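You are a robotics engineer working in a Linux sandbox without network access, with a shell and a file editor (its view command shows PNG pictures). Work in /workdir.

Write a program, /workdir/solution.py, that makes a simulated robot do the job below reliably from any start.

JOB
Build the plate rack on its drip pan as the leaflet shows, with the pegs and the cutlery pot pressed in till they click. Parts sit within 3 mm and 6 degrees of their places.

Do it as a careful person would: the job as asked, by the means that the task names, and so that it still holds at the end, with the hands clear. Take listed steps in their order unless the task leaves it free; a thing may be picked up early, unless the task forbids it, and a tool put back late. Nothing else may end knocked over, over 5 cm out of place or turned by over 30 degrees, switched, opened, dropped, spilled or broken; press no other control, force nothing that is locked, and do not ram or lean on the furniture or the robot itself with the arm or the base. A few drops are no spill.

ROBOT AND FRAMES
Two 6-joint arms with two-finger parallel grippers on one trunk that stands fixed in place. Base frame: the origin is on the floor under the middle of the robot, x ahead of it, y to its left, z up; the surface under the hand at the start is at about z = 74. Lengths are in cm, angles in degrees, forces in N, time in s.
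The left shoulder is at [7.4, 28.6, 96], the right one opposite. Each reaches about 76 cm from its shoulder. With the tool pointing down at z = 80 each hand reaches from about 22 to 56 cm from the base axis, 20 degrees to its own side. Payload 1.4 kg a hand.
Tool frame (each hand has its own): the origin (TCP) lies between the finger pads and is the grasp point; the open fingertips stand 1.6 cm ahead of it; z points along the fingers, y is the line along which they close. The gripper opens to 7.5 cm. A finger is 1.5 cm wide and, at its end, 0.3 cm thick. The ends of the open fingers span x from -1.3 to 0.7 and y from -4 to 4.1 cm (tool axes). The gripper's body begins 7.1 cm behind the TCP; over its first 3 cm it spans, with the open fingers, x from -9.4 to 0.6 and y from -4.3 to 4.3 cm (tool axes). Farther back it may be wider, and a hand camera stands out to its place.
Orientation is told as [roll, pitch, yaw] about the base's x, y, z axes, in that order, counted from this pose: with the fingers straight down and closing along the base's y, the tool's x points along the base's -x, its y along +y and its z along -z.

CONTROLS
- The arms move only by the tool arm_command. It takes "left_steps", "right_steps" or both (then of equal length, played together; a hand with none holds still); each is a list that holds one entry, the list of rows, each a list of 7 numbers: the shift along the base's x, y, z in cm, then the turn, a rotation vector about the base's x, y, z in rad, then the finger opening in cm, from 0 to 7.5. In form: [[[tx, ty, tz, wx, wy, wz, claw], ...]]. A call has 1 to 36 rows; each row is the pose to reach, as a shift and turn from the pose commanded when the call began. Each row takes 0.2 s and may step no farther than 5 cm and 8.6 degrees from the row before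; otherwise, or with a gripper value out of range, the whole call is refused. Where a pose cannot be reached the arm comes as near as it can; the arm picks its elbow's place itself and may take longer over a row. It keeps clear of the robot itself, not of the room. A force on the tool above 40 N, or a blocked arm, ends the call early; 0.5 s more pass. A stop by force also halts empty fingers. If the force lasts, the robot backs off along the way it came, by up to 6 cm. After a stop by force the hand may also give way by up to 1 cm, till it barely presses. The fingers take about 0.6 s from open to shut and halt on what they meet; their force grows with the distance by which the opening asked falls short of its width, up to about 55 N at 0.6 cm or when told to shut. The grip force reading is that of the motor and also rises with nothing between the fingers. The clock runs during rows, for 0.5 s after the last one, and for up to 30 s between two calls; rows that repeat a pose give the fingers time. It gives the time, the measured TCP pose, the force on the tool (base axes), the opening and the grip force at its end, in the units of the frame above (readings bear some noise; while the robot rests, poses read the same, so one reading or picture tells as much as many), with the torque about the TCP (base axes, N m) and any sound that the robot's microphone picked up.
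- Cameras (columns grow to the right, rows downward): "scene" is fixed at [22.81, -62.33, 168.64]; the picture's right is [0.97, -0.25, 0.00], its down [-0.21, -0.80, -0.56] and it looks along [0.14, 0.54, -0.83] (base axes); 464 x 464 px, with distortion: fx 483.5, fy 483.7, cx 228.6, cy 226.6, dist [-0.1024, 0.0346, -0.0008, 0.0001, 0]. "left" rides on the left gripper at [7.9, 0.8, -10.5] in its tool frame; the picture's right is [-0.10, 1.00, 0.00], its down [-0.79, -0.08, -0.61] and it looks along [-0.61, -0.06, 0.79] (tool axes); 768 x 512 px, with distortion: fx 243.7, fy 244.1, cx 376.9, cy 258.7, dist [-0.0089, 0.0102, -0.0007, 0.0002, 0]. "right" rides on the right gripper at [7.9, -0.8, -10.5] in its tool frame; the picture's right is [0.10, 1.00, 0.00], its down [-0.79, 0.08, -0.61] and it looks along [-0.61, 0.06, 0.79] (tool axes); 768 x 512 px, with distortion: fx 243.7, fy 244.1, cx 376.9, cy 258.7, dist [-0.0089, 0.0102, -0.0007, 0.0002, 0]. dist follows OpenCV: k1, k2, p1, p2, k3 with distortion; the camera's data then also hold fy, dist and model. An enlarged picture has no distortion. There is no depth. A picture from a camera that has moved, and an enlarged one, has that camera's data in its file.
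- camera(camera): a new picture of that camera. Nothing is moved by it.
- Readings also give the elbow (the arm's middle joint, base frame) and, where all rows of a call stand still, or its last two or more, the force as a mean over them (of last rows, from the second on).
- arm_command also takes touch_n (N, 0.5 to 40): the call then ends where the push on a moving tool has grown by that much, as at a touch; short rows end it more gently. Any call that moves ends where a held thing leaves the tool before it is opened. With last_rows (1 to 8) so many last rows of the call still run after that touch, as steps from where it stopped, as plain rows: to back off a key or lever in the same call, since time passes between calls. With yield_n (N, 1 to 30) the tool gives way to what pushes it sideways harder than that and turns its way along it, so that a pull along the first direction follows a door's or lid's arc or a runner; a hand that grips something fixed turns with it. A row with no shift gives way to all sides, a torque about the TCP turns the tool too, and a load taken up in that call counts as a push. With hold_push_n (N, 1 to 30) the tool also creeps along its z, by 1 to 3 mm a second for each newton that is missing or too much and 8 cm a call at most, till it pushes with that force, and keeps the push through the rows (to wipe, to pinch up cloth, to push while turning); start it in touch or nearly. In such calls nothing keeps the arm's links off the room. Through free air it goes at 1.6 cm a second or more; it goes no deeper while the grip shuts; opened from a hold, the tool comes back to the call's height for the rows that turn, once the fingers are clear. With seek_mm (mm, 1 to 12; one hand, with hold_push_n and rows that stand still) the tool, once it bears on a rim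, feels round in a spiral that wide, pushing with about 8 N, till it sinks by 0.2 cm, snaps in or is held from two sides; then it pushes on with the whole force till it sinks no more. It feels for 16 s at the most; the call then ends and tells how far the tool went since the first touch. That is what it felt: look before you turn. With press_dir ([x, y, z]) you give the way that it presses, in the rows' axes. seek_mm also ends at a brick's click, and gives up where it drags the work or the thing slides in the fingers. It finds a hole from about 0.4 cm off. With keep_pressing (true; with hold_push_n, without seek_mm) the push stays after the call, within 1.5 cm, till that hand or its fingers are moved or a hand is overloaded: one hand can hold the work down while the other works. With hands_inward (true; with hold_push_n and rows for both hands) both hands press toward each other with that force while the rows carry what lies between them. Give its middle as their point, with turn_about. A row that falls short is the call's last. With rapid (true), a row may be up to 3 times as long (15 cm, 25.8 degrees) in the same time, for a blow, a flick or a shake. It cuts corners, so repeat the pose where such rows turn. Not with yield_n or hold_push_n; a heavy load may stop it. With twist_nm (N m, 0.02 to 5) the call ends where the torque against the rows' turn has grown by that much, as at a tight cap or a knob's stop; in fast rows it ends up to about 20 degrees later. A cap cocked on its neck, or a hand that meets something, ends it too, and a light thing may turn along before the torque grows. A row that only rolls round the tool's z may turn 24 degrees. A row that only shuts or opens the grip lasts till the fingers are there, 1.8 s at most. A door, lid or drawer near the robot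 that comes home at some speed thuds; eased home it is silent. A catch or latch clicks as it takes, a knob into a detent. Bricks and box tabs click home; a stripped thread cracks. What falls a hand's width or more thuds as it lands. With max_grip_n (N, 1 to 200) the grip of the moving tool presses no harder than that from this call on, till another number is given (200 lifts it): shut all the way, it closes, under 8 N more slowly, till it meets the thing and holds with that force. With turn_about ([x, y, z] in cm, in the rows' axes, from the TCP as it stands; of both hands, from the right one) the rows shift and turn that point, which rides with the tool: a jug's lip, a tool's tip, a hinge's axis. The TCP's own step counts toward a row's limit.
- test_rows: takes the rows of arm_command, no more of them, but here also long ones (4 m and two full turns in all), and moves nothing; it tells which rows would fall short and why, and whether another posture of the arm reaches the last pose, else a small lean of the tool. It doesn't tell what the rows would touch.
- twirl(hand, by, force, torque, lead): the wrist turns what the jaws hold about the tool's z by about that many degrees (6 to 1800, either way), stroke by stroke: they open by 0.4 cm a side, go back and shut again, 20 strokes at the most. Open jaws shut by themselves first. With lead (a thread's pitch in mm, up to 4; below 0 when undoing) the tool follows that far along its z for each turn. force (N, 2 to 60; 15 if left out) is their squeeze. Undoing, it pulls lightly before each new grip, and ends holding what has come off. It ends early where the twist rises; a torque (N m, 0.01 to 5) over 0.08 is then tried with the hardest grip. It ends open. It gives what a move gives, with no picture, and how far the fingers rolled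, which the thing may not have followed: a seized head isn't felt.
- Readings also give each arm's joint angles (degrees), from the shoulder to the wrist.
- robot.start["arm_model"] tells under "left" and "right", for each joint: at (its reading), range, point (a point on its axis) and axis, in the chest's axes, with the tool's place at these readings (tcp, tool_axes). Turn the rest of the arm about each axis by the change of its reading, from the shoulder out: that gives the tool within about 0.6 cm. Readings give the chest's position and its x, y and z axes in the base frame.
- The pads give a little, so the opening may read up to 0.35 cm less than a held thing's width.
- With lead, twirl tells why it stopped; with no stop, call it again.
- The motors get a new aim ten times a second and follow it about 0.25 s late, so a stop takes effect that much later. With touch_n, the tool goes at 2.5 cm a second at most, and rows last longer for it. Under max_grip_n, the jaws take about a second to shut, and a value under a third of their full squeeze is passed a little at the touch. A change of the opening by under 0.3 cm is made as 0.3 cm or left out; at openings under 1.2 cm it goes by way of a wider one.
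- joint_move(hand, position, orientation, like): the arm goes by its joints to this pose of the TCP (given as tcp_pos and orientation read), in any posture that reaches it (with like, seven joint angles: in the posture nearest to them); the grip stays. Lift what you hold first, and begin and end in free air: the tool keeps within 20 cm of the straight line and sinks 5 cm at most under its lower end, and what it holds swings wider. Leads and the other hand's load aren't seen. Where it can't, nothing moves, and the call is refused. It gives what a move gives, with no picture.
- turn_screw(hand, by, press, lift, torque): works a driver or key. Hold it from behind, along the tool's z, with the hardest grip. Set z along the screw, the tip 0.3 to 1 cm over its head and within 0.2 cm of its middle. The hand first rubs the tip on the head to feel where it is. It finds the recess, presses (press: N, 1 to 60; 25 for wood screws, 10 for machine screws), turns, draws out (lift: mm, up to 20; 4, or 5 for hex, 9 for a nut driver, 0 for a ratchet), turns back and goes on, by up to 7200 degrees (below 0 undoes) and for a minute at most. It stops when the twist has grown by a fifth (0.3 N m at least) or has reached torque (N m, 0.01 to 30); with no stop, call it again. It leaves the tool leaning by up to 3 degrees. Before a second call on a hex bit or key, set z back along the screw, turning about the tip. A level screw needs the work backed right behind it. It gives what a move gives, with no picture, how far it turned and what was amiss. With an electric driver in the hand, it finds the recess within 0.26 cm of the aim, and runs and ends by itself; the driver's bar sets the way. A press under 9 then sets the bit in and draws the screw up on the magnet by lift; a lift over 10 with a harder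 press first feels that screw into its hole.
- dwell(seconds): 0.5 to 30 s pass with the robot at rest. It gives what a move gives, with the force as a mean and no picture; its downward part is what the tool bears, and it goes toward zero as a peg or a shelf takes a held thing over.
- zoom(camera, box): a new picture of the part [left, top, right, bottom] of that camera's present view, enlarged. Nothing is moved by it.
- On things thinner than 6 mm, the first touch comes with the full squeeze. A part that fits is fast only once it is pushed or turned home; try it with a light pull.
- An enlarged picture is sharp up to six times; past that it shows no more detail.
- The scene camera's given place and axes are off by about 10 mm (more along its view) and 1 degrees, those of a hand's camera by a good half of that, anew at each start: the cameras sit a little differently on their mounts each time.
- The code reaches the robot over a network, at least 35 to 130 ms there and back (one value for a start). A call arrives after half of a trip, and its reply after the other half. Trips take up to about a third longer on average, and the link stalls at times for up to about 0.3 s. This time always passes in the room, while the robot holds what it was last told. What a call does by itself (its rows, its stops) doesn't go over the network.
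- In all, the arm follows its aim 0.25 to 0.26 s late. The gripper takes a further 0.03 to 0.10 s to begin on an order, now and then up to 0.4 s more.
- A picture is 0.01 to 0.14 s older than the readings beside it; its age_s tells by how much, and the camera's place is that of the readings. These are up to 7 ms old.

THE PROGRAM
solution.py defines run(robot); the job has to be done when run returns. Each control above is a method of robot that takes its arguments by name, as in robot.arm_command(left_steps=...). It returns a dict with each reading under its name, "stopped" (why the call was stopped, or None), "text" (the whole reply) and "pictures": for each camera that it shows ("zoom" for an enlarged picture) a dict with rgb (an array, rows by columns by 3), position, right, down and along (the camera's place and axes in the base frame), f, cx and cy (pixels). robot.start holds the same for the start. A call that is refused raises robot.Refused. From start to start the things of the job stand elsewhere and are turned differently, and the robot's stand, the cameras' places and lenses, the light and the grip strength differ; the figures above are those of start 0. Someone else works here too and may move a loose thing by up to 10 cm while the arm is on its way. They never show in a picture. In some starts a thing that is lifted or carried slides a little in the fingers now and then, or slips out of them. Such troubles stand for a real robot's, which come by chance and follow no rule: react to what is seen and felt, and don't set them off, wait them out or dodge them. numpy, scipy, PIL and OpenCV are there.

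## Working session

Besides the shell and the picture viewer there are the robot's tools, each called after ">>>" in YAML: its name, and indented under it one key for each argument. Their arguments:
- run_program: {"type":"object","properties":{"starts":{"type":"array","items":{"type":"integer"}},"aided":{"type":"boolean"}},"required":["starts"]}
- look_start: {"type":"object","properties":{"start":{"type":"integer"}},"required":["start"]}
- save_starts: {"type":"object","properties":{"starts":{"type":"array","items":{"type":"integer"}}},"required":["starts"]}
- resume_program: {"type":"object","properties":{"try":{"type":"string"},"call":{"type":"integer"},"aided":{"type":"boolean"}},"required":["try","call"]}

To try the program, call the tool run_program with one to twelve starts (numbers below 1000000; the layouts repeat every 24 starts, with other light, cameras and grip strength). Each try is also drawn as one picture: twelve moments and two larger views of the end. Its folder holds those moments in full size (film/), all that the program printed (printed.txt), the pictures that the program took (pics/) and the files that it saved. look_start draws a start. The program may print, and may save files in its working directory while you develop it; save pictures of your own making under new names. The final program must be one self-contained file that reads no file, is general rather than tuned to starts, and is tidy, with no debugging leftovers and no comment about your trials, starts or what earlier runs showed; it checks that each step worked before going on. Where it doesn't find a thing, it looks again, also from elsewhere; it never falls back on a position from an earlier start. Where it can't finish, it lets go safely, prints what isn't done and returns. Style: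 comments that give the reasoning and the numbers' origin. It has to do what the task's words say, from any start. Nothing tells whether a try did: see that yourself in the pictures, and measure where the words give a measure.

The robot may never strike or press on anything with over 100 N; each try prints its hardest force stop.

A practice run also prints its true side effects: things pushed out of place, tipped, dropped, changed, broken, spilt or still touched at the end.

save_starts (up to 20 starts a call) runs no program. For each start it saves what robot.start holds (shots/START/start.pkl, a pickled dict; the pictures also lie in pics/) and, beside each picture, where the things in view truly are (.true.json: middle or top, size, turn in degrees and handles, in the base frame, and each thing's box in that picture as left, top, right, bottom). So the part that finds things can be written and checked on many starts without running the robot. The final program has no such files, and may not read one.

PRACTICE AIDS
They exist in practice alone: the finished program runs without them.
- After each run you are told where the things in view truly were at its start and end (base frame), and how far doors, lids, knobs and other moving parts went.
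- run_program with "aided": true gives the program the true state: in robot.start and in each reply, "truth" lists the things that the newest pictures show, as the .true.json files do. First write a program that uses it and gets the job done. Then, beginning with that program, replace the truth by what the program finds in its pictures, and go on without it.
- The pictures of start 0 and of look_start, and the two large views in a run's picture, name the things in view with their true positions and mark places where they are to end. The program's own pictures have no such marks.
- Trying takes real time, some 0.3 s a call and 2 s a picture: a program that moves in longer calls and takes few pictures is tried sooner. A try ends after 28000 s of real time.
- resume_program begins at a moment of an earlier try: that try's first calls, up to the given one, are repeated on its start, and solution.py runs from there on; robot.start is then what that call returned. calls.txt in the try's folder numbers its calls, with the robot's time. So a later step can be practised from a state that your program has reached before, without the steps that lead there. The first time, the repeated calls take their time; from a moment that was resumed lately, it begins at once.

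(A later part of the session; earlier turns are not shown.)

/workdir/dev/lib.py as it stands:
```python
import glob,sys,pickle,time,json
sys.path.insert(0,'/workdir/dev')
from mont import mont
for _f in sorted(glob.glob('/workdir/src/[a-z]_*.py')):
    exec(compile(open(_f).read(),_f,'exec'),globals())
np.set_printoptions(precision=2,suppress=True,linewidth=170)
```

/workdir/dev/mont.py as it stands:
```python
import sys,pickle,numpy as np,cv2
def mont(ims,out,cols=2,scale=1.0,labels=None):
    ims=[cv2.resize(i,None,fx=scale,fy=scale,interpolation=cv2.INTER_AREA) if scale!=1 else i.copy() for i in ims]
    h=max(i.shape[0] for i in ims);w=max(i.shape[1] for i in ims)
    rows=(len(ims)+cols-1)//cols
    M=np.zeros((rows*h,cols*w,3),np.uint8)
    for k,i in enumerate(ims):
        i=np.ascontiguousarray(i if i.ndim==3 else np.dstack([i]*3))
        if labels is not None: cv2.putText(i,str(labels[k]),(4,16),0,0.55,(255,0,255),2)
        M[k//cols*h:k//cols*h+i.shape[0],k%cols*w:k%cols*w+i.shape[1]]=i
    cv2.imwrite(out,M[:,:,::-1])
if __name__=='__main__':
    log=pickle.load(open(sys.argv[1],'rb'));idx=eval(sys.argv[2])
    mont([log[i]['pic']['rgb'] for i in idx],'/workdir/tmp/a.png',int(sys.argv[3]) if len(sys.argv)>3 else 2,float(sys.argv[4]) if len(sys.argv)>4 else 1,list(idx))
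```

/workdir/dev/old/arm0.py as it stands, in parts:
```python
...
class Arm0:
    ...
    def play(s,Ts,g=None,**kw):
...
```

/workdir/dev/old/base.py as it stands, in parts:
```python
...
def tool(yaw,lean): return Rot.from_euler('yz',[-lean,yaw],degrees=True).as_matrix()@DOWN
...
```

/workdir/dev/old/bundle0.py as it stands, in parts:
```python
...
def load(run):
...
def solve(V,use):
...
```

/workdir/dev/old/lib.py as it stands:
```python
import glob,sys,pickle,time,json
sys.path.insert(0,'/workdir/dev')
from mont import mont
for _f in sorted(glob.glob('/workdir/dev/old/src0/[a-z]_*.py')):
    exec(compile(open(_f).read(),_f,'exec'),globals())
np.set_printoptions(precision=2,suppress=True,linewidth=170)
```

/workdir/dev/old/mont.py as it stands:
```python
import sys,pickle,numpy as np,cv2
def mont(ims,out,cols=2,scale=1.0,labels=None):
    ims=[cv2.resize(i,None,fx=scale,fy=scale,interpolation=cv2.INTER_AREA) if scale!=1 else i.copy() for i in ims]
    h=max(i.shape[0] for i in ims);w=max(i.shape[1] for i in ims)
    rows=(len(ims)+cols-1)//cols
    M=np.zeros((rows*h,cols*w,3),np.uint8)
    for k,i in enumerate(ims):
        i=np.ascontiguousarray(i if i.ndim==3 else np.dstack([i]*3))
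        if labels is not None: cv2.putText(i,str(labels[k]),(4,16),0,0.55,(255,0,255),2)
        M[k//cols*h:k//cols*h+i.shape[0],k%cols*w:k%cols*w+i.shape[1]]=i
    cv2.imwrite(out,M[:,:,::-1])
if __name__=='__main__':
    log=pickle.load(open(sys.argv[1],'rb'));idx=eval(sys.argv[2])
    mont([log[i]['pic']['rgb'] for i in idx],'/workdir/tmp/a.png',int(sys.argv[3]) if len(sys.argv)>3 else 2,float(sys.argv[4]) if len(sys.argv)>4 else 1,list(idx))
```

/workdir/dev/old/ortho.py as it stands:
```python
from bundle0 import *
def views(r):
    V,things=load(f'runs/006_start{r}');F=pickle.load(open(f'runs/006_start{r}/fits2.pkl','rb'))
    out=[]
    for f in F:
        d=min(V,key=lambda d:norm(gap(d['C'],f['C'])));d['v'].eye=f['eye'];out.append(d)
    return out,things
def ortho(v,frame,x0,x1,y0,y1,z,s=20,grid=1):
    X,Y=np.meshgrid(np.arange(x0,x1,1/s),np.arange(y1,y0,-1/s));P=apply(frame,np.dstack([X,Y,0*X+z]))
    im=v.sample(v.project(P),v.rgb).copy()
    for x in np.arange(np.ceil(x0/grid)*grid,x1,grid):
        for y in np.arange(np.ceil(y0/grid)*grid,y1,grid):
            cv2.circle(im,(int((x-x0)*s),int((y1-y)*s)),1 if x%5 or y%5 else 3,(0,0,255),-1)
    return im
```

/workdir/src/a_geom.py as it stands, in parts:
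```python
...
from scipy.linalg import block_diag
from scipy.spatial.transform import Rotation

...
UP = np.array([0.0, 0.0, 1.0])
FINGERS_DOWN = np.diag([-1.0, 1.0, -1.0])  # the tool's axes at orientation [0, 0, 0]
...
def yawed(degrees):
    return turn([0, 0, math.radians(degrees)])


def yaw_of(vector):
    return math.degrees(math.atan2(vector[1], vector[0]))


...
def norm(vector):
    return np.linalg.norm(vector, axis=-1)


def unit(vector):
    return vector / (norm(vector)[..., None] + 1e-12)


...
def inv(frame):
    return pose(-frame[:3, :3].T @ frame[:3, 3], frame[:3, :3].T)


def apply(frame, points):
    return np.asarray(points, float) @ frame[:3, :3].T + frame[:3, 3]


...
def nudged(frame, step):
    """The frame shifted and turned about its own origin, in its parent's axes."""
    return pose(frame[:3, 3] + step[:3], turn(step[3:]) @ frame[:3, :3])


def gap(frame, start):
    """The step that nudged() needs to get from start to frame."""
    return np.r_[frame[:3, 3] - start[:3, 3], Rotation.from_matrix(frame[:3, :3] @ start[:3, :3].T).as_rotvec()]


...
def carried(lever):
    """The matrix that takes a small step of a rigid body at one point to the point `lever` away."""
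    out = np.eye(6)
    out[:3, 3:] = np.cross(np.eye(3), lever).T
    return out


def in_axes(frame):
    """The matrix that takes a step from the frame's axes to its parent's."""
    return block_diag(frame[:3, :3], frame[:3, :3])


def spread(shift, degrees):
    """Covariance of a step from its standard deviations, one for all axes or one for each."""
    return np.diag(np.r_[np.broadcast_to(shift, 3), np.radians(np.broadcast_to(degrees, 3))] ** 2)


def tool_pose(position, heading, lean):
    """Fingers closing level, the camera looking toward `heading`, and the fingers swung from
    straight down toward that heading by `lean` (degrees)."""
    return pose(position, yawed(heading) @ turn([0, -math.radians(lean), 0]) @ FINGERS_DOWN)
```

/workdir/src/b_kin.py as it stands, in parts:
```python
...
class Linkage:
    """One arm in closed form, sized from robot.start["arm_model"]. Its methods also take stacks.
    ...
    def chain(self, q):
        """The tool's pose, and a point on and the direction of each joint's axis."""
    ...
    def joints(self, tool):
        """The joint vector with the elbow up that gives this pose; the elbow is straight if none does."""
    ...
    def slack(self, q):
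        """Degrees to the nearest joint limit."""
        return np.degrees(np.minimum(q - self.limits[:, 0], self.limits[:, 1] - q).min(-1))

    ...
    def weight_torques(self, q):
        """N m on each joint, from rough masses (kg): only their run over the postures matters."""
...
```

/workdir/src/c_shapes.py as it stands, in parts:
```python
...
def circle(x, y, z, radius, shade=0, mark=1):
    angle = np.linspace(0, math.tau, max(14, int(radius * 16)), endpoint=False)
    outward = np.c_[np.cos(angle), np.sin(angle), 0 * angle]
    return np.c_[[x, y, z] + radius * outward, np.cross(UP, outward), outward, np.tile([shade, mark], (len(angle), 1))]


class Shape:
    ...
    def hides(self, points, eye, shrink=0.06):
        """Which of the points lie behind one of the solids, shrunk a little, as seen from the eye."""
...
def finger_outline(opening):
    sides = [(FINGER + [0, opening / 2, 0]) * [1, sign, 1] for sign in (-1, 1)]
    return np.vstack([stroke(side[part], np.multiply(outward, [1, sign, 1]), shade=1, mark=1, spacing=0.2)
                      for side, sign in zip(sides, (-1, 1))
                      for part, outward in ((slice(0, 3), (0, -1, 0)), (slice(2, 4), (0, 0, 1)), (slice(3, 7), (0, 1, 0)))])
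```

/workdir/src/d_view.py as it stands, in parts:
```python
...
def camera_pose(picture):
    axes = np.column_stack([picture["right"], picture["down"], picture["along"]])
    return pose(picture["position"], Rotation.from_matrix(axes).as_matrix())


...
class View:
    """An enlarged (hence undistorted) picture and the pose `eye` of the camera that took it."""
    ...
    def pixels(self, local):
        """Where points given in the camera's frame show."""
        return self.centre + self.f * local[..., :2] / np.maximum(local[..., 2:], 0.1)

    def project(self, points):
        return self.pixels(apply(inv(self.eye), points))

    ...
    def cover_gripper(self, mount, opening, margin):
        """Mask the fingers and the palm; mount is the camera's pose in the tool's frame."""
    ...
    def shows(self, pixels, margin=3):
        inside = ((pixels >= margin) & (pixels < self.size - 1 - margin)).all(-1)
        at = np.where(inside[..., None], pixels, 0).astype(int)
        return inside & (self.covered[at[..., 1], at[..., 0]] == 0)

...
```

```bash
cd /workdir
cat > src/e_world.py <<'E'


# ---------------------------------------------------------------------------------------------
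# What is known: one Kalman filter over both arms' errors and the poses of all things
# ---------------------------------------------------------------------------------------------

FIT_FLOOR = spread(0.02, 0.06)   # what no single fit can be surer than, the shapes being approximate
GATE = 30                        # chi-square of six numbers that chance passes once in 25,000 times
ENOUGH = 0.33                    # share of an outline that meets edges; wrong places give about 0.2


class Thing:
    """A part or a fixture. `frame` is in the base frame, or in the tool's while an arm holds it."""

    def __init__(self, kind, frame):
        self.kind, self.shape, self.frame = kind, SHAPES[kind], frame
        self.holder, self.slot, self.last_fit = None, None, None

    def amend(self, step):
        self.frame = nudged(self.frame, step)

    @property
    def pose(self):
        return self.holder.tool @ self.frame if self.holder else self.frame


class World:
    def __init__(self):
        self.cov, self.members = np.zeros((0, 0)), []

    @property
    def things(self):
        return [member for member in self.members if isinstance(member, Thing)]

    def enter(self, member, cov):
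        member.slot = np.arange(len(self.cov), len(self.cov) + len(cov))
        self.cov = block_diag(self.cov, cov)
        self.members.append(member)
        return member

    def forget(self, thing):
        self.members.remove(thing)
        self.cov = np.delete(np.delete(self.cov, thing.slot, 0), thing.slot, 1)
        for member in self.members:
            member.slot = member.slot - 6 * (member.slot > thing.slot[0])

    def wide(self, slot, matrix):
        """A matrix that acts on one member's numbers, widened to act on all."""
        out = np.zeros((len(matrix), len(self.cov)))
        out[:, slot] = matrix
        return out

    def remap(self, slot, matrix, added=0):
        """The errors in `slot` become matrix @ (all errors), plus new ones of covariance `added`."""
        rows = matrix @ self.cov
        self.cov[slot], self.cov[:, slot] = rows, rows.T
        self.cov[np.ix_(slot, slot)] = rows @ matrix.T + added

    def loosen(self, things, cov):
        """The things may have moved together; cov is in the axes of the first and about its origin."""
        first = things[0].frame
        lever = sum(self.wide(thing.slot, (carried(thing.frame[:3, 3] - first[:3, 3]) @ in_axes(first)).T)
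                    for thing in things)
        self.cov += lever.T @ cov @ lever

    def learn(self, matrix, prior, step, cov):
        """Take in that matrix @ errors, of covariance `prior` so far, is `step` with covariance `cov`."""
        gain = np.linalg.solve(prior, matrix @ self.cov).T
        self.cov -= gain @ (prior - cov) @ gain.T
        self.cov = (self.cov + self.cov.T) / 2
        change = gain @ step
        for member in self.members:
            member.amend(change[member.slot])

    def assume(self, thing, frame, cov, base=None):
        """Take in that the thing lies at `frame`, which may ride on a base, give or take cov in its axes."""
        matrix = self.wide(thing.slot, np.eye(6))
        if base:
            matrix -= self.wide(base.slot, carried(frame[:3, 3] - base.frame[:3, 3]))
        prior = matrix @ self.cov @ matrix.T + in_axes(frame) @ cov @ in_axes(frame).T
        self.learn(matrix, prior, gap(frame, thing.frame), 0)

    def spawn(self, kind, base, local, cov):
        """A new thing that sits at `local` in the frame of a base, give or take cov."""
        thing = self.enter(Thing(kind, base.frame @ local), cov)
        self.remap(thing.slot, self.wide(base.slot, carried(thing.frame[:3, 3] - base.frame[:3, 3])), cov)
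        return thing

    def hand_over(self, thing, arm):
        """From now on the thing rides with this arm's tool, or with none."""
        hand, at = arm or thing.holder, thing.pose
        ride = self.wide(hand.slot, carried(at[:3, 3] - hand.tool[:3, 3]) @ hand.tool_slopes())
        own = self.wide(thing.slot, np.eye(6))
        self.remap(thing.slot, in_axes(hand.tool).T @ (own - ride) if arm else in_axes(hand.tool) @ own + ride)
        thing.holder, thing.frame = arm, inv(hand.tool) @ at if arm else at

    def outline(self, view, shape, own=None):
        """A function from a pose of the shape to those of its rows that nothing known hides."""
        eye = view.eye[:3, 3]
        others = [(thing.shape, inv(thing.pose)) for thing in self.things if thing is not own]

        def visible(frame):
            rows = shape.outline(apply(inv(frame), eye))
            local = apply(inv(view.eye) @ frame, rows[:, :3])
            rows = rows[view.shows(view.pixels(local)) & (local[:, 2] > 3) & (norm(local) < 65)]
            for solid, back in [(shape, inv(frame))] + others:
                rows = rows[~solid.hides(apply(back @ frame, rows[:, :3]), apply(back, eye))]
            return rows
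        return visible

    def apparent(self, thing, arm, at):
        """How the errors make a thing at this pose seem to step in the arm's camera."""
        matrix = -self.wide(arm.slot, carried(at[:3, 3] - arm.eye[:3, 3]) @ arm.mount_slopes())
        if thing is None or thing.holder is arm:
            return matrix + (self.wide(thing.slot, in_axes(arm.tool)) if thing else 0)
        return (matrix + self.wide(thing.slot, np.eye(6))
                - self.wide(arm.slot, carried(at[:3, 3] - arm.tool[:3, 3]) @ arm.tool_slopes()))

    def see_fingers(self, arm, view):
        """The fingers tell how the camera sits on its mount."""
        rows, matrix = finger_outline(arm.width), self.apparent(None, arm, arm.tool)
        prior = matrix @ self.cov @ matrix.T + spread(0.05, 0.5)
        fit = view.fit(lambda frame: rows, arm.tool, prior)
        if fit.support > 0.6:
            self.learn(matrix, prior, fit.step, fit.cov)
        return fit.support > 0.6

    def see(self, thing, arm, view, astray=None):
        """Fit a thing in the view and learn from it. `astray` is the covariance, in the thing's axes,
        of a move that it may have made unseen; that is only believed if it fits clearly better."""
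        view.eye, at = arm.eye, thing.pose
        matrix, outline = self.apparent(thing, arm, at), self.outline(view, thing.shape, thing)
        prior = matrix @ self.cov @ matrix.T + FIT_FLOOR
        fit = view.fit(outline, at, prior)
        if fit and astray is not None:
            wider = prior + in_axes(at) @ astray @ in_axes(at).T
            other = view.fit(outline, at, wider)
            if other and other.score > 1.15 * fit.score and min(other.support, other.marks) > ENOUGH:
                self.loosen([thing], astray)
                fit, prior = other, wider
        thing.last_fit = fit
        if not fit or min(fit.support, fit.marks) < ENOUGH or fit.step @ np.linalg.solve(prior, fit.step) > GATE:
            return False
        # A long step is taken along slopes that only hold for short ones, so less is learnt from it.
        bent = spread(0.04 * norm(fit.step[:3]), 0.04 * math.degrees(norm(fit.step[3:])))
        self.learn(matrix, prior + bent, fit.step, fit.cov + 2 * bent)
        return True
E
cat > src/f_arm.py <<'E'


# ---------------------------------------------------------------------------------------------
# One arm: its errors, its moves and its camera
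# ---------------------------------------------------------------------------------------------

# The true pose differs from the read one by: joint offsets; a wobble of the joints that changes
# as they move; sag under weight; a step of the arm's base; and a step of the camera's mount.
# The priors are the task's figures, shared out as fits to pictures of the kit share them out.
OFFSETS, WOBBLE, SAG, BASE, MOUNT = slice(0, 6), slice(6, 12), slice(12, 19), slice(19, 25), slice(25, 31)
WOBBLE_COV = np.diag(np.radians([0.08, 0.1, 0.1, 0.15, 0.15, 0.15]) ** 2)
ARM_PRIOR = block_diag(np.diag(np.radians([0.8, 0.8, 0.8, 1.8, 2.2, 2.8]) ** 2), WOBBLE_COV,
                       np.diag(np.radians([0.1, 0.15, 0.4, 0.8, 0.2, 0.2, 0.2]) ** 2),
                       spread(0.5, (0.8, 1.0, 0)), spread(0.6, 0.6))
FULL_OPEN = 7.5
# Parts of the camera's picture to enlarge. They leave out most of the black gripper, which
# would make the camera overexpose the rest.
WIDE, CLOSE = [84, 0, 684, 400], [168, 0, 600, 288]


class Failed(Exception):
    """A step did not work out; the job looks again and tries anew."""


class Arm:
    def __init__(self, robot, side, world):
        self.robot, self.side, self.world = robot, side, world
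        self.linkage = Linkage(robot.start["arm_model"][side], np.array(robot.start["chest position"]))
        self.errors, self.slot, self.q = np.zeros(len(ARM_PRIOR)), None, None
        world.enter(self, ARM_PRIOR)
        self.take(robot.start)
        self.given_mount = inv(self.read) @ camera_pose(robot.start["pictures"][side])
        self.opening, self.heard = FULL_OPEN, ""

    # -- From readings to true poses and back

    def sag_slopes(self, q):
        """Joint turns per sag number: four joints flex with their load, three lie on one side of their play."""
        torque = self.linkage.weight_torques(q)[..., None] * np.eye(6)
        return np.concatenate([torque[..., 1:5], np.tanh(torque[..., 3:] / 0.1)], -1)

    def joint_errors(self, q):
        return self.errors[OFFSETS] + self.errors[WOBBLE] + self.sag_slopes(q) @ self.errors[SAG]

    def amend(self, step):
        self.errors = self.errors + step
        self.stance = nudged(pose(self.linkage.base), self.errors[BASE]) @ pose(-self.linkage.base)
        self.true_q = self.q + self.joint_errors(self.q)
        self.tool = self.stance @ self.linkage.chain(self.true_q)[0]

    @property
    def mount(self):
        return nudged(self.given_mount, self.errors[MOUNT])

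    @property
    def eye(self):
        return self.tool @ self.mount

    def tool_slopes(self):
        jacobian, out = self.linkage.jacobian(self.true_q), np.zeros((6, len(self.errors)))
        out[:, OFFSETS] = out[:, WOBBLE] = jacobian
        out[:, SAG], out[:, BASE] = jacobian @ self.sag_slopes(self.q), carried(self.tool[:3, 3] - self.linkage.base)
        return out

    def mount_slopes(self):
        out = np.zeros((6, len(self.errors)))
        out[:, MOUNT] = in_axes(self.tool)
        return out

    def joints_for(self, tools):
        """The joint readings at which the tool truly has these poses."""
        q = self.linkage.joints(inv(self.stance) @ tools)
        return q - self.joint_errors(q - self.errors[OFFSETS])

    def tools_at(self, q):
        return self.stance @ self.linkage.chain(q + self.joint_errors(q))[0]

    def unsettle(self, keep, size=1.0):
        """Part of the wobble is drawn anew, `size` times as wide as in free air."""
        slot = self.slot[WOBBLE]
        self.world.remap(slot, self.world.wide(slot, keep * np.eye(6)), (1 - keep ** 2) * size ** 2 * WOBBLE_COV)
        self.errors[WOBBLE] *= keep
        self.amend(0)

    def take(self, reply):
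        orientation = Rotation.from_euler("xyz", reply[self.side + "_orientation"], degrees=True).as_matrix()
        self.read = pose(reply[self.side + "_tcp_pos"], orientation @ FINGERS_DOWN)
        self.width = reply[self.side + "_grip_width"]
        self.force = np.array(reply.get(self.side + "_mean force") or reply[self.side + "_ft_force"], float)
        before, self.q = self.q, self.linkage.joints(self.read)
        # The wobble is mostly new after the joints have turned by 20 degrees.
        self.unsettle(1.0 if before is None else 0.93 * math.exp(-norm(self.q - before) / 0.35))

    # -- Moves

    def send(self, steps, opening=None, **options):
        """Play steps from the commanded pose; returns why the robot stopped early, or None."""
        self.opening = float(np.clip(self.opening if opening is None else opening, 0, FULL_OPEN))
        rows = [[*map(float, step), self.opening] for step in steps]
        reply = self.robot.arm_command(**{self.side + "_steps": [rows]}, **options)
        self.take(reply)
        self.heard += reply["text"]
        return reply["stopped"]

    def follow(self, legs, pace=3.5):
        """Go along legs of joint readings at up to `pace` cm a row. The arm lags a quarter of a
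        second and would cut corners, so each leg starts and ends slowly."""
        poses = []
        for leg in legs:
            tools = self.linkage.chain(leg)[0]
            steps = np.array([gap(b, a) for a, b in zip(tools, tools[1:])])
            run = np.r_[0, np.cumsum(np.maximum(norm(steps[:, :3]) / pace, norm(steps[:, 3:]) / 0.125))]
            speeds = np.minimum(1, np.arange(1, math.ceil(run[-1]) + 3) * 0.4)
            at = np.cumsum(np.minimum(speeds, speeds[::-1]))
            poses.extend(self.linkage.chain(np.array([np.interp(at * run[-1] / at[-1], run, q) for q in leg.T]).T)[0])
        start = self.read
        for first in range(0, len(poses), 36):
            why = self.send([gap(tool, start) for tool in poses[first:first + 36]])
            start = poses[first:first + 36][-1]
            if why:
                raise Failed(f"the {self.side} arm {why}")

    def line(self, tool, pace=2.0):
        """Move the tool straight to a true pose."""
        step = gap(tool, self.tool)
        leg = self.joints_for(np.array([nudged(self.tool, step * part) for part in np.linspace(0, 1, 12)]))
        if self.linkage.slack(leg[-1]) < 0.5:
            raise Failed(f"the {self.side} arm is at the end of its reach")
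        self.follow([leg], pace)

    def settle(self, tool, points, within, tries=6):
        """Friction leaves the joints short of their aim: ask again for what is missing, till the
        given points (tool frame) are within so many cm of their places."""
        for _ in range(tries):
            if norm(apply(tool, points) - apply(self.tool, points)).max() < within:
                return
            missing = gap(self.linkage.chain(self.joints_for(tool))[0], self.read)
            if norm(missing[:3]) > 1.5 or norm(missing[3:]) > 0.08:
                self.line(tool)
            elif self.send([missing]):
                raise Failed(f"the {self.side} arm met something")

    def grip(self, opening, **options):
        self.send([np.zeros(6)], opening, **options)

    # -- The camera

    def picture(self, box):
        picture = next(iter(self.robot.zoom(camera=self.side, box=box)["pictures"].values()))
        self.q = self.linkage.joints(camera_pose(picture) @ inv(self.given_mount))  # finer than the readings
        self.amend(0)
        return View(picture, self.eye)
E
cat > src/g_plan.py <<'E'


# ---------------------------------------------------------------------------------------------
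# Keeping clear: the hand as balls, the room as boxes and rods
# ---------------------------------------------------------------------------------------------

FAR = 4.0  # cm of clearance beyond which more makes no difference


def balls_along(start, end, count):
    return np.linspace(start, end, count)


def hand_balls(opening):
    """Rows of x, y, z and radius in the tool's frame."""
    finger = np.vstack([
        balls_along((0.45, 0.15, 1.4, 0.2), (0.2, 0.4, -1.5, 0.4), 5),
        balls_along((0.0, 0.6, -2.6, 0.6), (-0.6, 1.25, -5.8, 1.25), 3),
        balls_along((-0.4, 0.15, 1.4, 0.2), (-3.0, 0.4, -1.5, 0.45), 6),
        balls_along((-4.0, 0.6, -2.8, 0.65), (-8.4, 1.2, -6.0, 1.25), 4),
        [(-1.4, 0.4, -1.4, 0.45), (-2.0, 0.8, -3.4, 0.8), (-3.6, 1.25, -5.6, 1.25)]]) + [0, opening / 2, 0, 0]
    palm = [(x, y, -8.0, 1.35) for x in (-8.4, -5.8, -3.2, -0.7) for y in (-3.2, -1.1, 1.1, 3.2)]
    return np.vstack([finger, finger * [1, -1, 1, 1], palm,
                      balls_along((-4.4, 0, -11.5, 3.1), (-4.4, 0, -17.5, 3.3), 3),
                      balls_along((0.0, 0, -11.5, 1.1), (6.0, 0, -11.5, 1.1), 4), [(8.5, 0, -11.3, 2.4)]])


def shape_balls(shape):
    """Balls along each solid's longest axis, as thick as the solid."""
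    balls = []
    for middle, half in zip(shape.middles, shape.halves):
        run = np.where(np.arange(3) == half.argmax(), half, 0)
        radius = np.sort(half)[1]
        run = run * (1 - 0.6 * radius / half.max())
        balls.append(balls_along((*(middle - run), radius), (*(middle + run), radius), int(2 * half.max() / max(radius, 0.6)) + 1))
    return np.vstack(balls)


class Room:
    """A snapshot of what there is to run into."""

    def __init__(self, solids):
        self.solids = [(shape, inv(frame)) for shape, frame in solids]

    def distance(self, points):
        flat = points.reshape(-1, 3)
        out = flat[:, 2] - TABLE_Z
        for shape, back in self.solids:
            local = apply(back, flat)
            low, high = (shape.middles - shape.halves).min(0), (shape.middles + shape.halves).max(0)
            near = np.flatnonzero(((local > low - 2 * FAR) & (local < high + 2 * FAR)).all(1))
            off = np.abs(local[near, None] - shape.middles)
            off[:, shape.round, :2] = norm(off[:, shape.round, :2])[..., None] * [1, 0]
            off -= shape.halves
            out[near] = np.minimum(out[near], (norm(np.maximum(off, 0)) + np.minimum(off.max(-1), 0)).min(-1))
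        return out.reshape(points.shape[:-1])

    def clearance(self, arm, tools, balls):
        """For each tool pose: how near the balls, the wrist's motors or the forearm come to anything."""
        _, joint, axis = arm.linkage.chain(arm.linkage.joints(tools))
        links = np.stack([joint[:, 4] + 7 * axis[:, 4], joint[:, 3], 0.8 * joint[:, 3] + 0.2 * joint[:, 2]], 1)
        points = np.concatenate([balls[:, :3] @ tools[:, :3, :3].transpose(0, 2, 1) + tools[:, None, :3, 3], links], 1)
        return np.minimum(FAR, (self.distance(points) - np.r_[balls[:, 3], 4, 4, 4]).min(1))

    def route(self, arm, goal, balls):
        """Legs of joint readings from where the arm is to the goal: the shortest way, over a few
        poses above and inward of both ends, that keeps 2 cm clear once it has left the ends."""
        ends = np.array([arm.tool, goal])
        vias = [ends]
        for end in [*ends, nudged(arm.tool, gap(goal, arm.tool) / 2)]:
            inward = unit((arm.linkage.base - end[:3, 3]) * [1, 1, 0])
            vias.append([pose(up * UP + back * inward) @ end for up in (2, 4, 8, 13, 19) for back in (0, 6, 14)])
        vias.append([tool_pose(arm.linkage.base + yawed(way) @ [32, 0, 6], way, 25) for way in (-50, -25, 0, 25, 50)])
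        tools = np.concatenate(vias)
        q, free = arm.joints_for(tools), self.clearance(arm, tools, balls)
        usable = (arm.linkage.slack(q) > 3) & (free > min(2.0, free[:2].min()))
        usable[:2] = True
        q, tools = q[usable], tools[usable]
        cost = norm(tools[:, None, :3, 3] - tools[:, :3, 3]) + 12 * norm(q[:, None] - q) + 6
        checked = {}
        while True:
            lengths, before = dijkstra(cost, indices=0, return_predecessors=True)
            if np.isinf(lengths[1]):
                raise Failed(f"the {arm.side} arm finds no free way")
            hops, node = [], 1
            while node:
                hops, node = [(before[node], node)] + hops, before[node]
            for a, b in hops:
                if (a, b) not in checked:
                    checked[a, b] = leg = np.linspace(q[a], q[b], int(cost[a, b] / 1.5))
                    along = arm.tools_at(leg)
                    wanted = np.minimum(2.0, (free[:2] + 0.25 * norm(along[:, None, :3, 3] - ends[:, :3, 3])).min(1))
                    if (self.clearance(arm, along, balls) < wanted - 0.15).any():
                        cost[a, b] = np.inf
                        break
            else:
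                return [checked[hop] for hop in hops]
E
sed -i 's/^from scipy.spatial.transform import Rotation/from scipy.sparse.csgraph import dijkstra\nfrom scipy.spatial.transform import Rotation/' src/a_geom.py
cat > dev/dbg.py <<'E'
from lib import *
def draw(world,view,things=None):
    im=view.rgb.copy()
    for t in things or world.things:
        rows=world.outline(view,t.shape,t)(t.pose)
        for p in view.project(apply(t.pose,rows[:,:3])): cv2.circle(im,tuple(int(x) for x in np.round(p*4)),3,(255,0,0) if t.holder else (0,0,255),-1,cv2.LINE_AA,2)
    return im
def truth_things(truth):
    out=[];pegs=[]
    for t in truth:
        n=t['name'];c=np.array(t['centre']);k={'drip pan':'pan','rack foot':'foot'}.get(n,n)
        if 'peg' in k: pegs.append((k,c,t['yaw']));continue
        h={'pan':.7,'foot':1.85}.get(k,.9)
        out.append((k,pose(c-[0,0,h],yawed(t['yaw']+(90 if k=='foot' else 0))),t['tilt']))
    L=np.array([c for k,c,_ in pegs if k=='long peg'])
    if len(L)==8:
        u=np.linalg.svd(L[:,:2]-L[:,:2].mean(0))[2][0];u=u*-np.sign(u[1]);R=yawed(yaw_of(u))
        out.append(('stand',pose(np.r_[L[:,:2].mean(0),74]-R@[0,9.375,0],R),0))
    return out
def deg(s): return s*[1,1,1,57.3,57.3,57.3]
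E
cat > tmp/t.py <<'E'
import sys;sys.path.insert(0,'dev')
from dbg import *
D=pickle.load(open(f'runs/006_start{sys.argv[1]}/log.pkl','rb'))
class R:
    start=D['start']
    def zoom(s,**k): return dict(pictures=dict(zoom=s.pic))
r=R();w=World();arms={s:Arm(r,s,w) for s in('left','right')}
TT=truth_things(r.start['truth']);rng=np.random.default_rng(1)
for k,T,tilt in TT:
    w.enter(Thing(k,nudged(T,np.r_[rng.normal(0,.3,2),0,0,0,rng.normal(0,.02)])),spread((.7,.7,.02),(.02,.02,2)) if k in('pan','stand') else spread(.5,(6,6,2)))
ims=[];t0=time.time()
for i,e in enumerate(D['log']):
    if e['tag']!='cal' or i%2: continue
    a=arms[e['side']];a.take(e['read']);r.pic=e['pic'];v=a.picture(None);s=''
    if not hasattr(a,'n'): a.n=1;s+=f'fingers {w.see_fingers(a,v)} {deg(a.errors[MOUNT])}'
    v.cover_gripper(a.mount,a.width,.3)
    for t in sorted(w.things,key=lambda t:t.kind not in('pan','stand')):
        ok=w.see(t,a,v);f=t.last_fit
        if f: s+=f' {t.kind[0]+t.kind[1]}{"+" if ok else "-"}{f.support:.2f}/{f.marks:.2f}'
    print(i,s);v.eye=a.eye;ims.append(draw(w,v))
print(time.time()-t0)
for (k,T,_),t in zip(TT,w.things): print(k,deg(gap(t.frame,T)),deg(np.sqrt(np.diag(w.cov)[t.slot])))
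mont([ims[i] for i in(0,3,7,13,18,24)],'tmp/a.png',2)
E
python tmp/t.py 1
```

```text
0 fingers True [-0.18 -0.08 -0.6  -0.17 -0.34  0.16] pa+0.78/0.78 st+0.61/0.56
2  pa+0.74/0.74 fo+0.66/0.52 fo+0.70/0.55 pl+0.79/0.75 pl+0.80/0.76 gr+0.72/0.78
4  pa+0.65/0.65 fo+0.82/0.61 fo+0.78/0.64 pl+0.76/0.79 pl+0.79/0.84 gr+0.80/0.83
6  pa+0.83/0.83 st+0.56/0.56 fo+0.71/0.50 fo+0.72/0.62 pl+0.64/0.58 pl+0.72/0.67 gr+0.73/0.73
8  pa+0.84/0.84 st+0.66/0.55 fo+0.64/0.43 fo+0.71/0.52 pl+0.79/0.75 pl+0.80/0.79 gr+0.71/0.76
10  pa+0.47/0.47 fo+0.68/0.46 fo+0.79/0.64 pl+0.79/0.82 pl+0.82/0.84 gr+0.81/0.84
12  pa+0.76/0.76 st+0.67/0.59
14  pa+0.85/0.85 fo+0.65/0.47 fo+0.75/0.57 pl+0.81/0.81
16  pa+0.58/0.58 fo+0.67/0.58 fo+0.75/0.64 pl+0.76/0.81 pl+0.74/0.82 gr+0.81/0.82
18  pa+0.86/0.86 st+0.62/0.60 fo+0.71/0.50 fo+0.78/0.78 pl+0.81/0.81
20  pa+0.82/0.82 fo+0.66/0.48 fo+0.72/0.53 pl+0.74/0.70 pl+0.79/0.71 gr+0.70/0.78
22  fo+0.52/0.47 fo+0.67/0.45 pl+0.81/0.78 pl+0.79/0.73 gr+0.72/0.76
24  pa+0.71/0.71 st+0.67/0.53 fo+0.67/0.60 fo+0.71/0.65 pl+0.85/0.85 pl+0.81/0.85
28 fingers True [-0.35  0.19 -0.26 -0.11  0.24 -0.02] pa+0.74/0.74 st+0.59/0.43
30  pa+0.75/0.75 fo+0.67/0.49 fo+0.63/0.33 pl-0.63/0.17 pl-0.50/0.08
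32  pa+0.71/0.71 st+0.60/0.46 fo+0.71/0.63 fo+0.70/0.57 pl+0.78/0.74 pl+0.81/0.73
34  pa+0.60/0.60 st+0.59/0.43 fo+0.58/0.36
36  pa+0.64/0.64 st+0.57/0.39 fo+0.63/0.45 fo-0.62/0.31 pl+0.65/0.65
38  pa+0.79/0.79 st+0.58/0.51
40  pa+0.58/0.58 st+0.63/0.51
42  pa+0.67/0.67 st+0.69/0.47 fo+0.65/0.45 fo+0.65/0.58 pl+0.69/0.63 pl+0.53/0.50
44  pa+0.78/0.78 st+0.59/0.53
46  pa+0.72/0.72 st+0.63/0.50
48  pa+0.73/0.73 st+0.57/0.57 fo+0.73/0.66 fo+0.69/0.62 pl+0.75/0.72 pl+0.65/0.67
50  pa+0.81/0.81 st+0.59/0.53
52  pa+0.72/0.72 st+0.62/0.50
4.811306476593018
pan [-0.06  0.06  0.01  0.01 -0.01 -0.21] [0.19 0.18 0.02 0.02 0.02 0.26]
foot [-0.05  0.07  0.07  0.04  0.15  0.39] [0.18 0.18 0.02 0.15 0.06 0.26]
foot [-0.08  0.09  0.06  0.56  0.09  0.38] [0.18 0.18 0.03 0.15 0.06 0.26]
plain rail [ 0.    0.08 -0.01  0.51  0.11  0.34] [0.19 0.18 0.03 0.18 0.06 0.26]
plain rail [-0.02  0.08 -0.03  0.55  0.12  0.34] [0.2  0.18 0.03 0.2  0.06 0.26]
green rail [ 0.05 -0.05 -0.02 -5.12  0.17 -0.04] [0.23 0.19 0.04 0.24 0.1  0.27]
stand [-0.14  0.03 -0.01 -0.02  0.01  0.01] [0.28 0.18 0.02 0.02 0.02 0.26]
```

View /workdir/tmp/a.png

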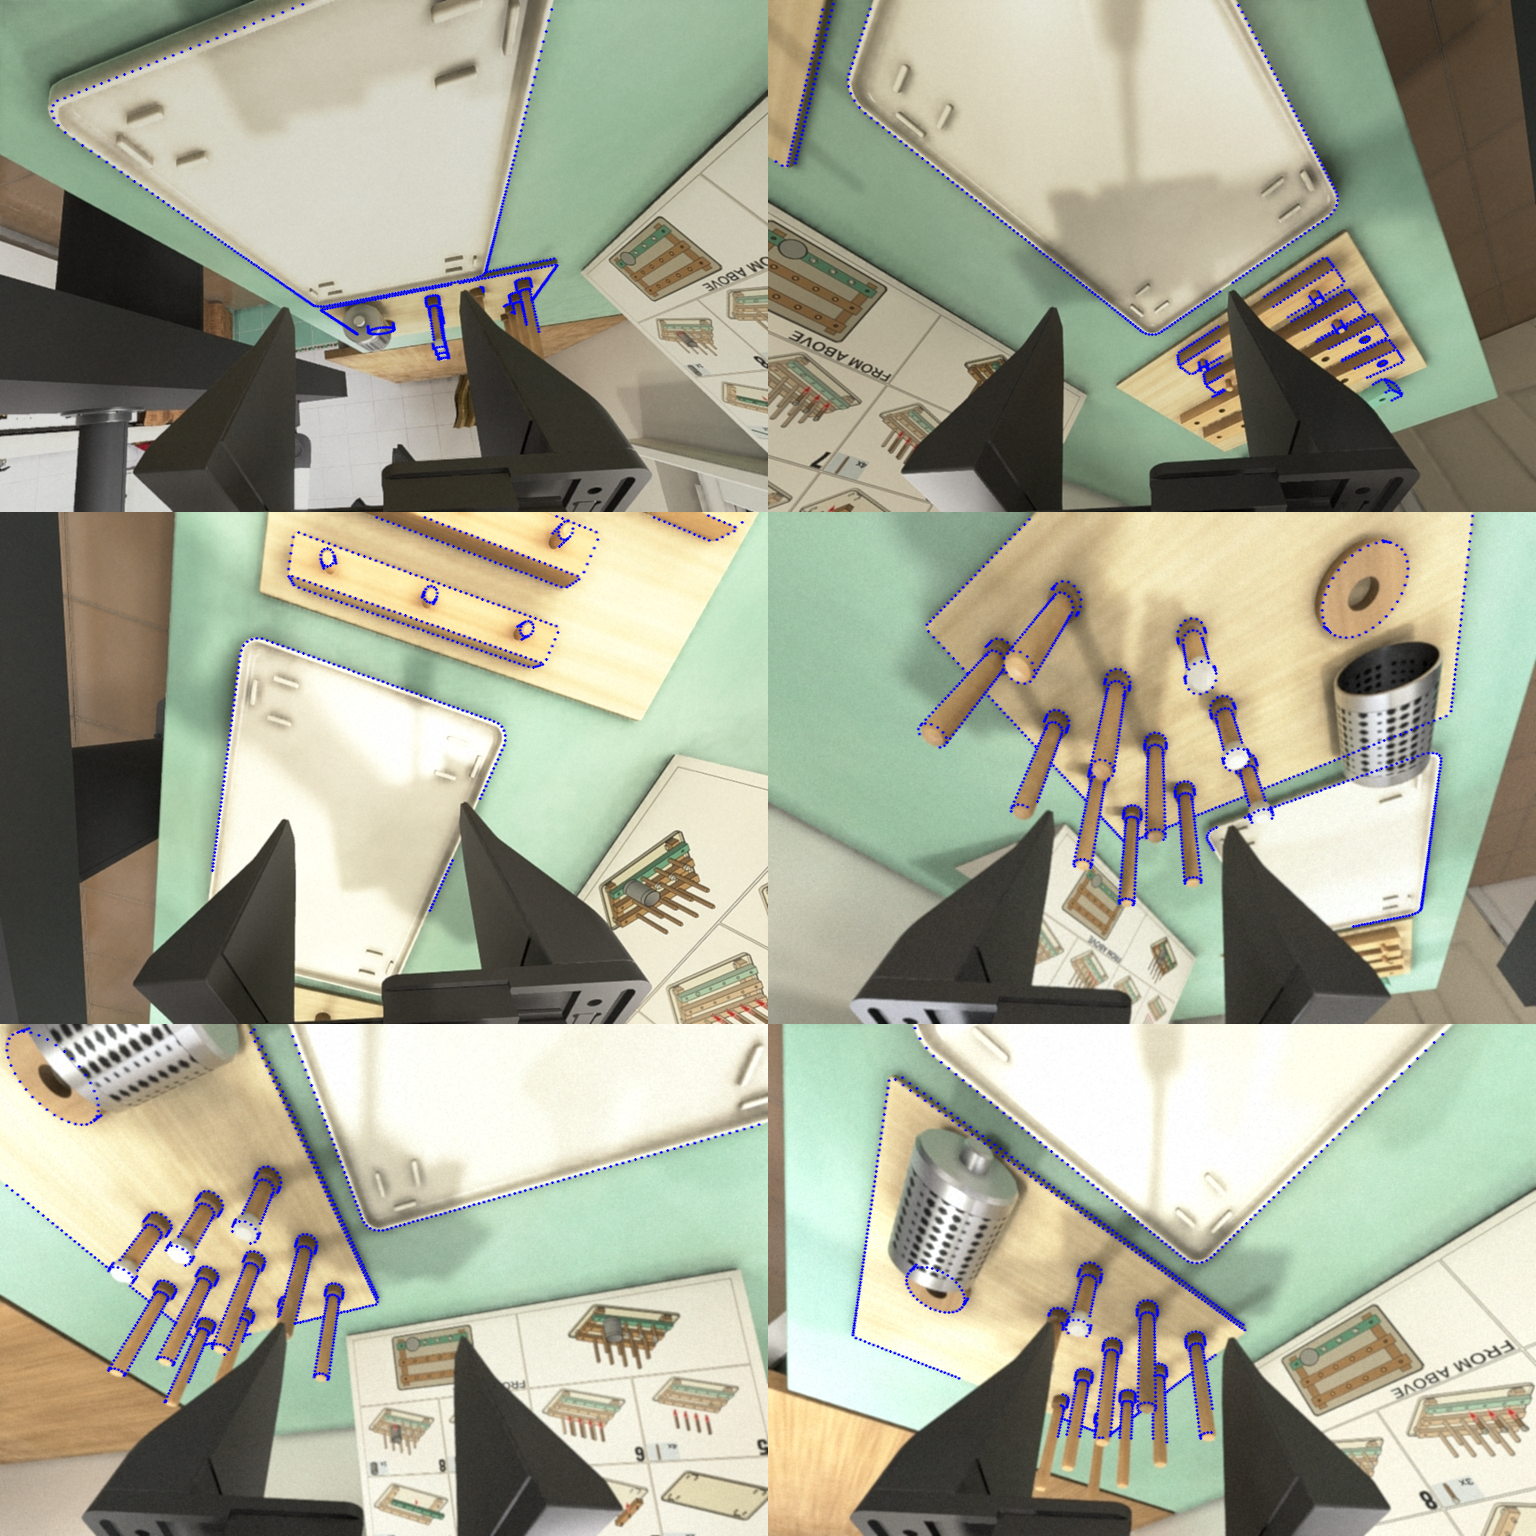

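```bash
cd /workdir; cat > tmp/t.py <<'E'
import sys;sys.path.insert(0,'dev/old')
from ortho import *
ims=[]
def lines(v,P,im):
    for a,b in zip(P,P[1:]):
        for p in np.linspace(a,b,40):
            if apply(inv(v.eye),p)[2]>1: cv2.circle(im,tuple(map(int,v.project(p))),1,(255,0,0),-1)
for r,idx in((1,(0,14,29,1)),(8,(40,33))):
    V,things=views(r)
    L=np.array([T[:3,3] for k,T in things if k=='long peg']);u=np.linalg.svd(L[:,:2]-L[:,:2].mean(0))[2][0];u=u*-np.sign(u[1]);R=yawed(np.degrees(np.arctan2(u[1],u[0])))
    S=pose(np.r_[L[:,:2].mean(0),74]-R@[0,9.375,0],R)
    for i in idx:
        v=V[i]['v'];im=v.rgb.copy()
        for z in(89,83): lines(v,np.array([(-10,-40,z),(13,-40,z),(13,40,z),(-10,40,z)]),im)
        a=np.radians(22);h=30;x0,x1,y=-50,-11,21.5
        lines(v,apply(S,[(x0,y,0),(x1,y,0),(x1,y+h*np.sin(a),h*np.cos(a)),(x0,y+h*np.sin(a),h*np.cos(a)),(x0,y,0)]),im);ims.append(im)
mont(ims,'tmp/a.png',2,.8)
E
python tmp/t.py
```

```text
(no output)
```

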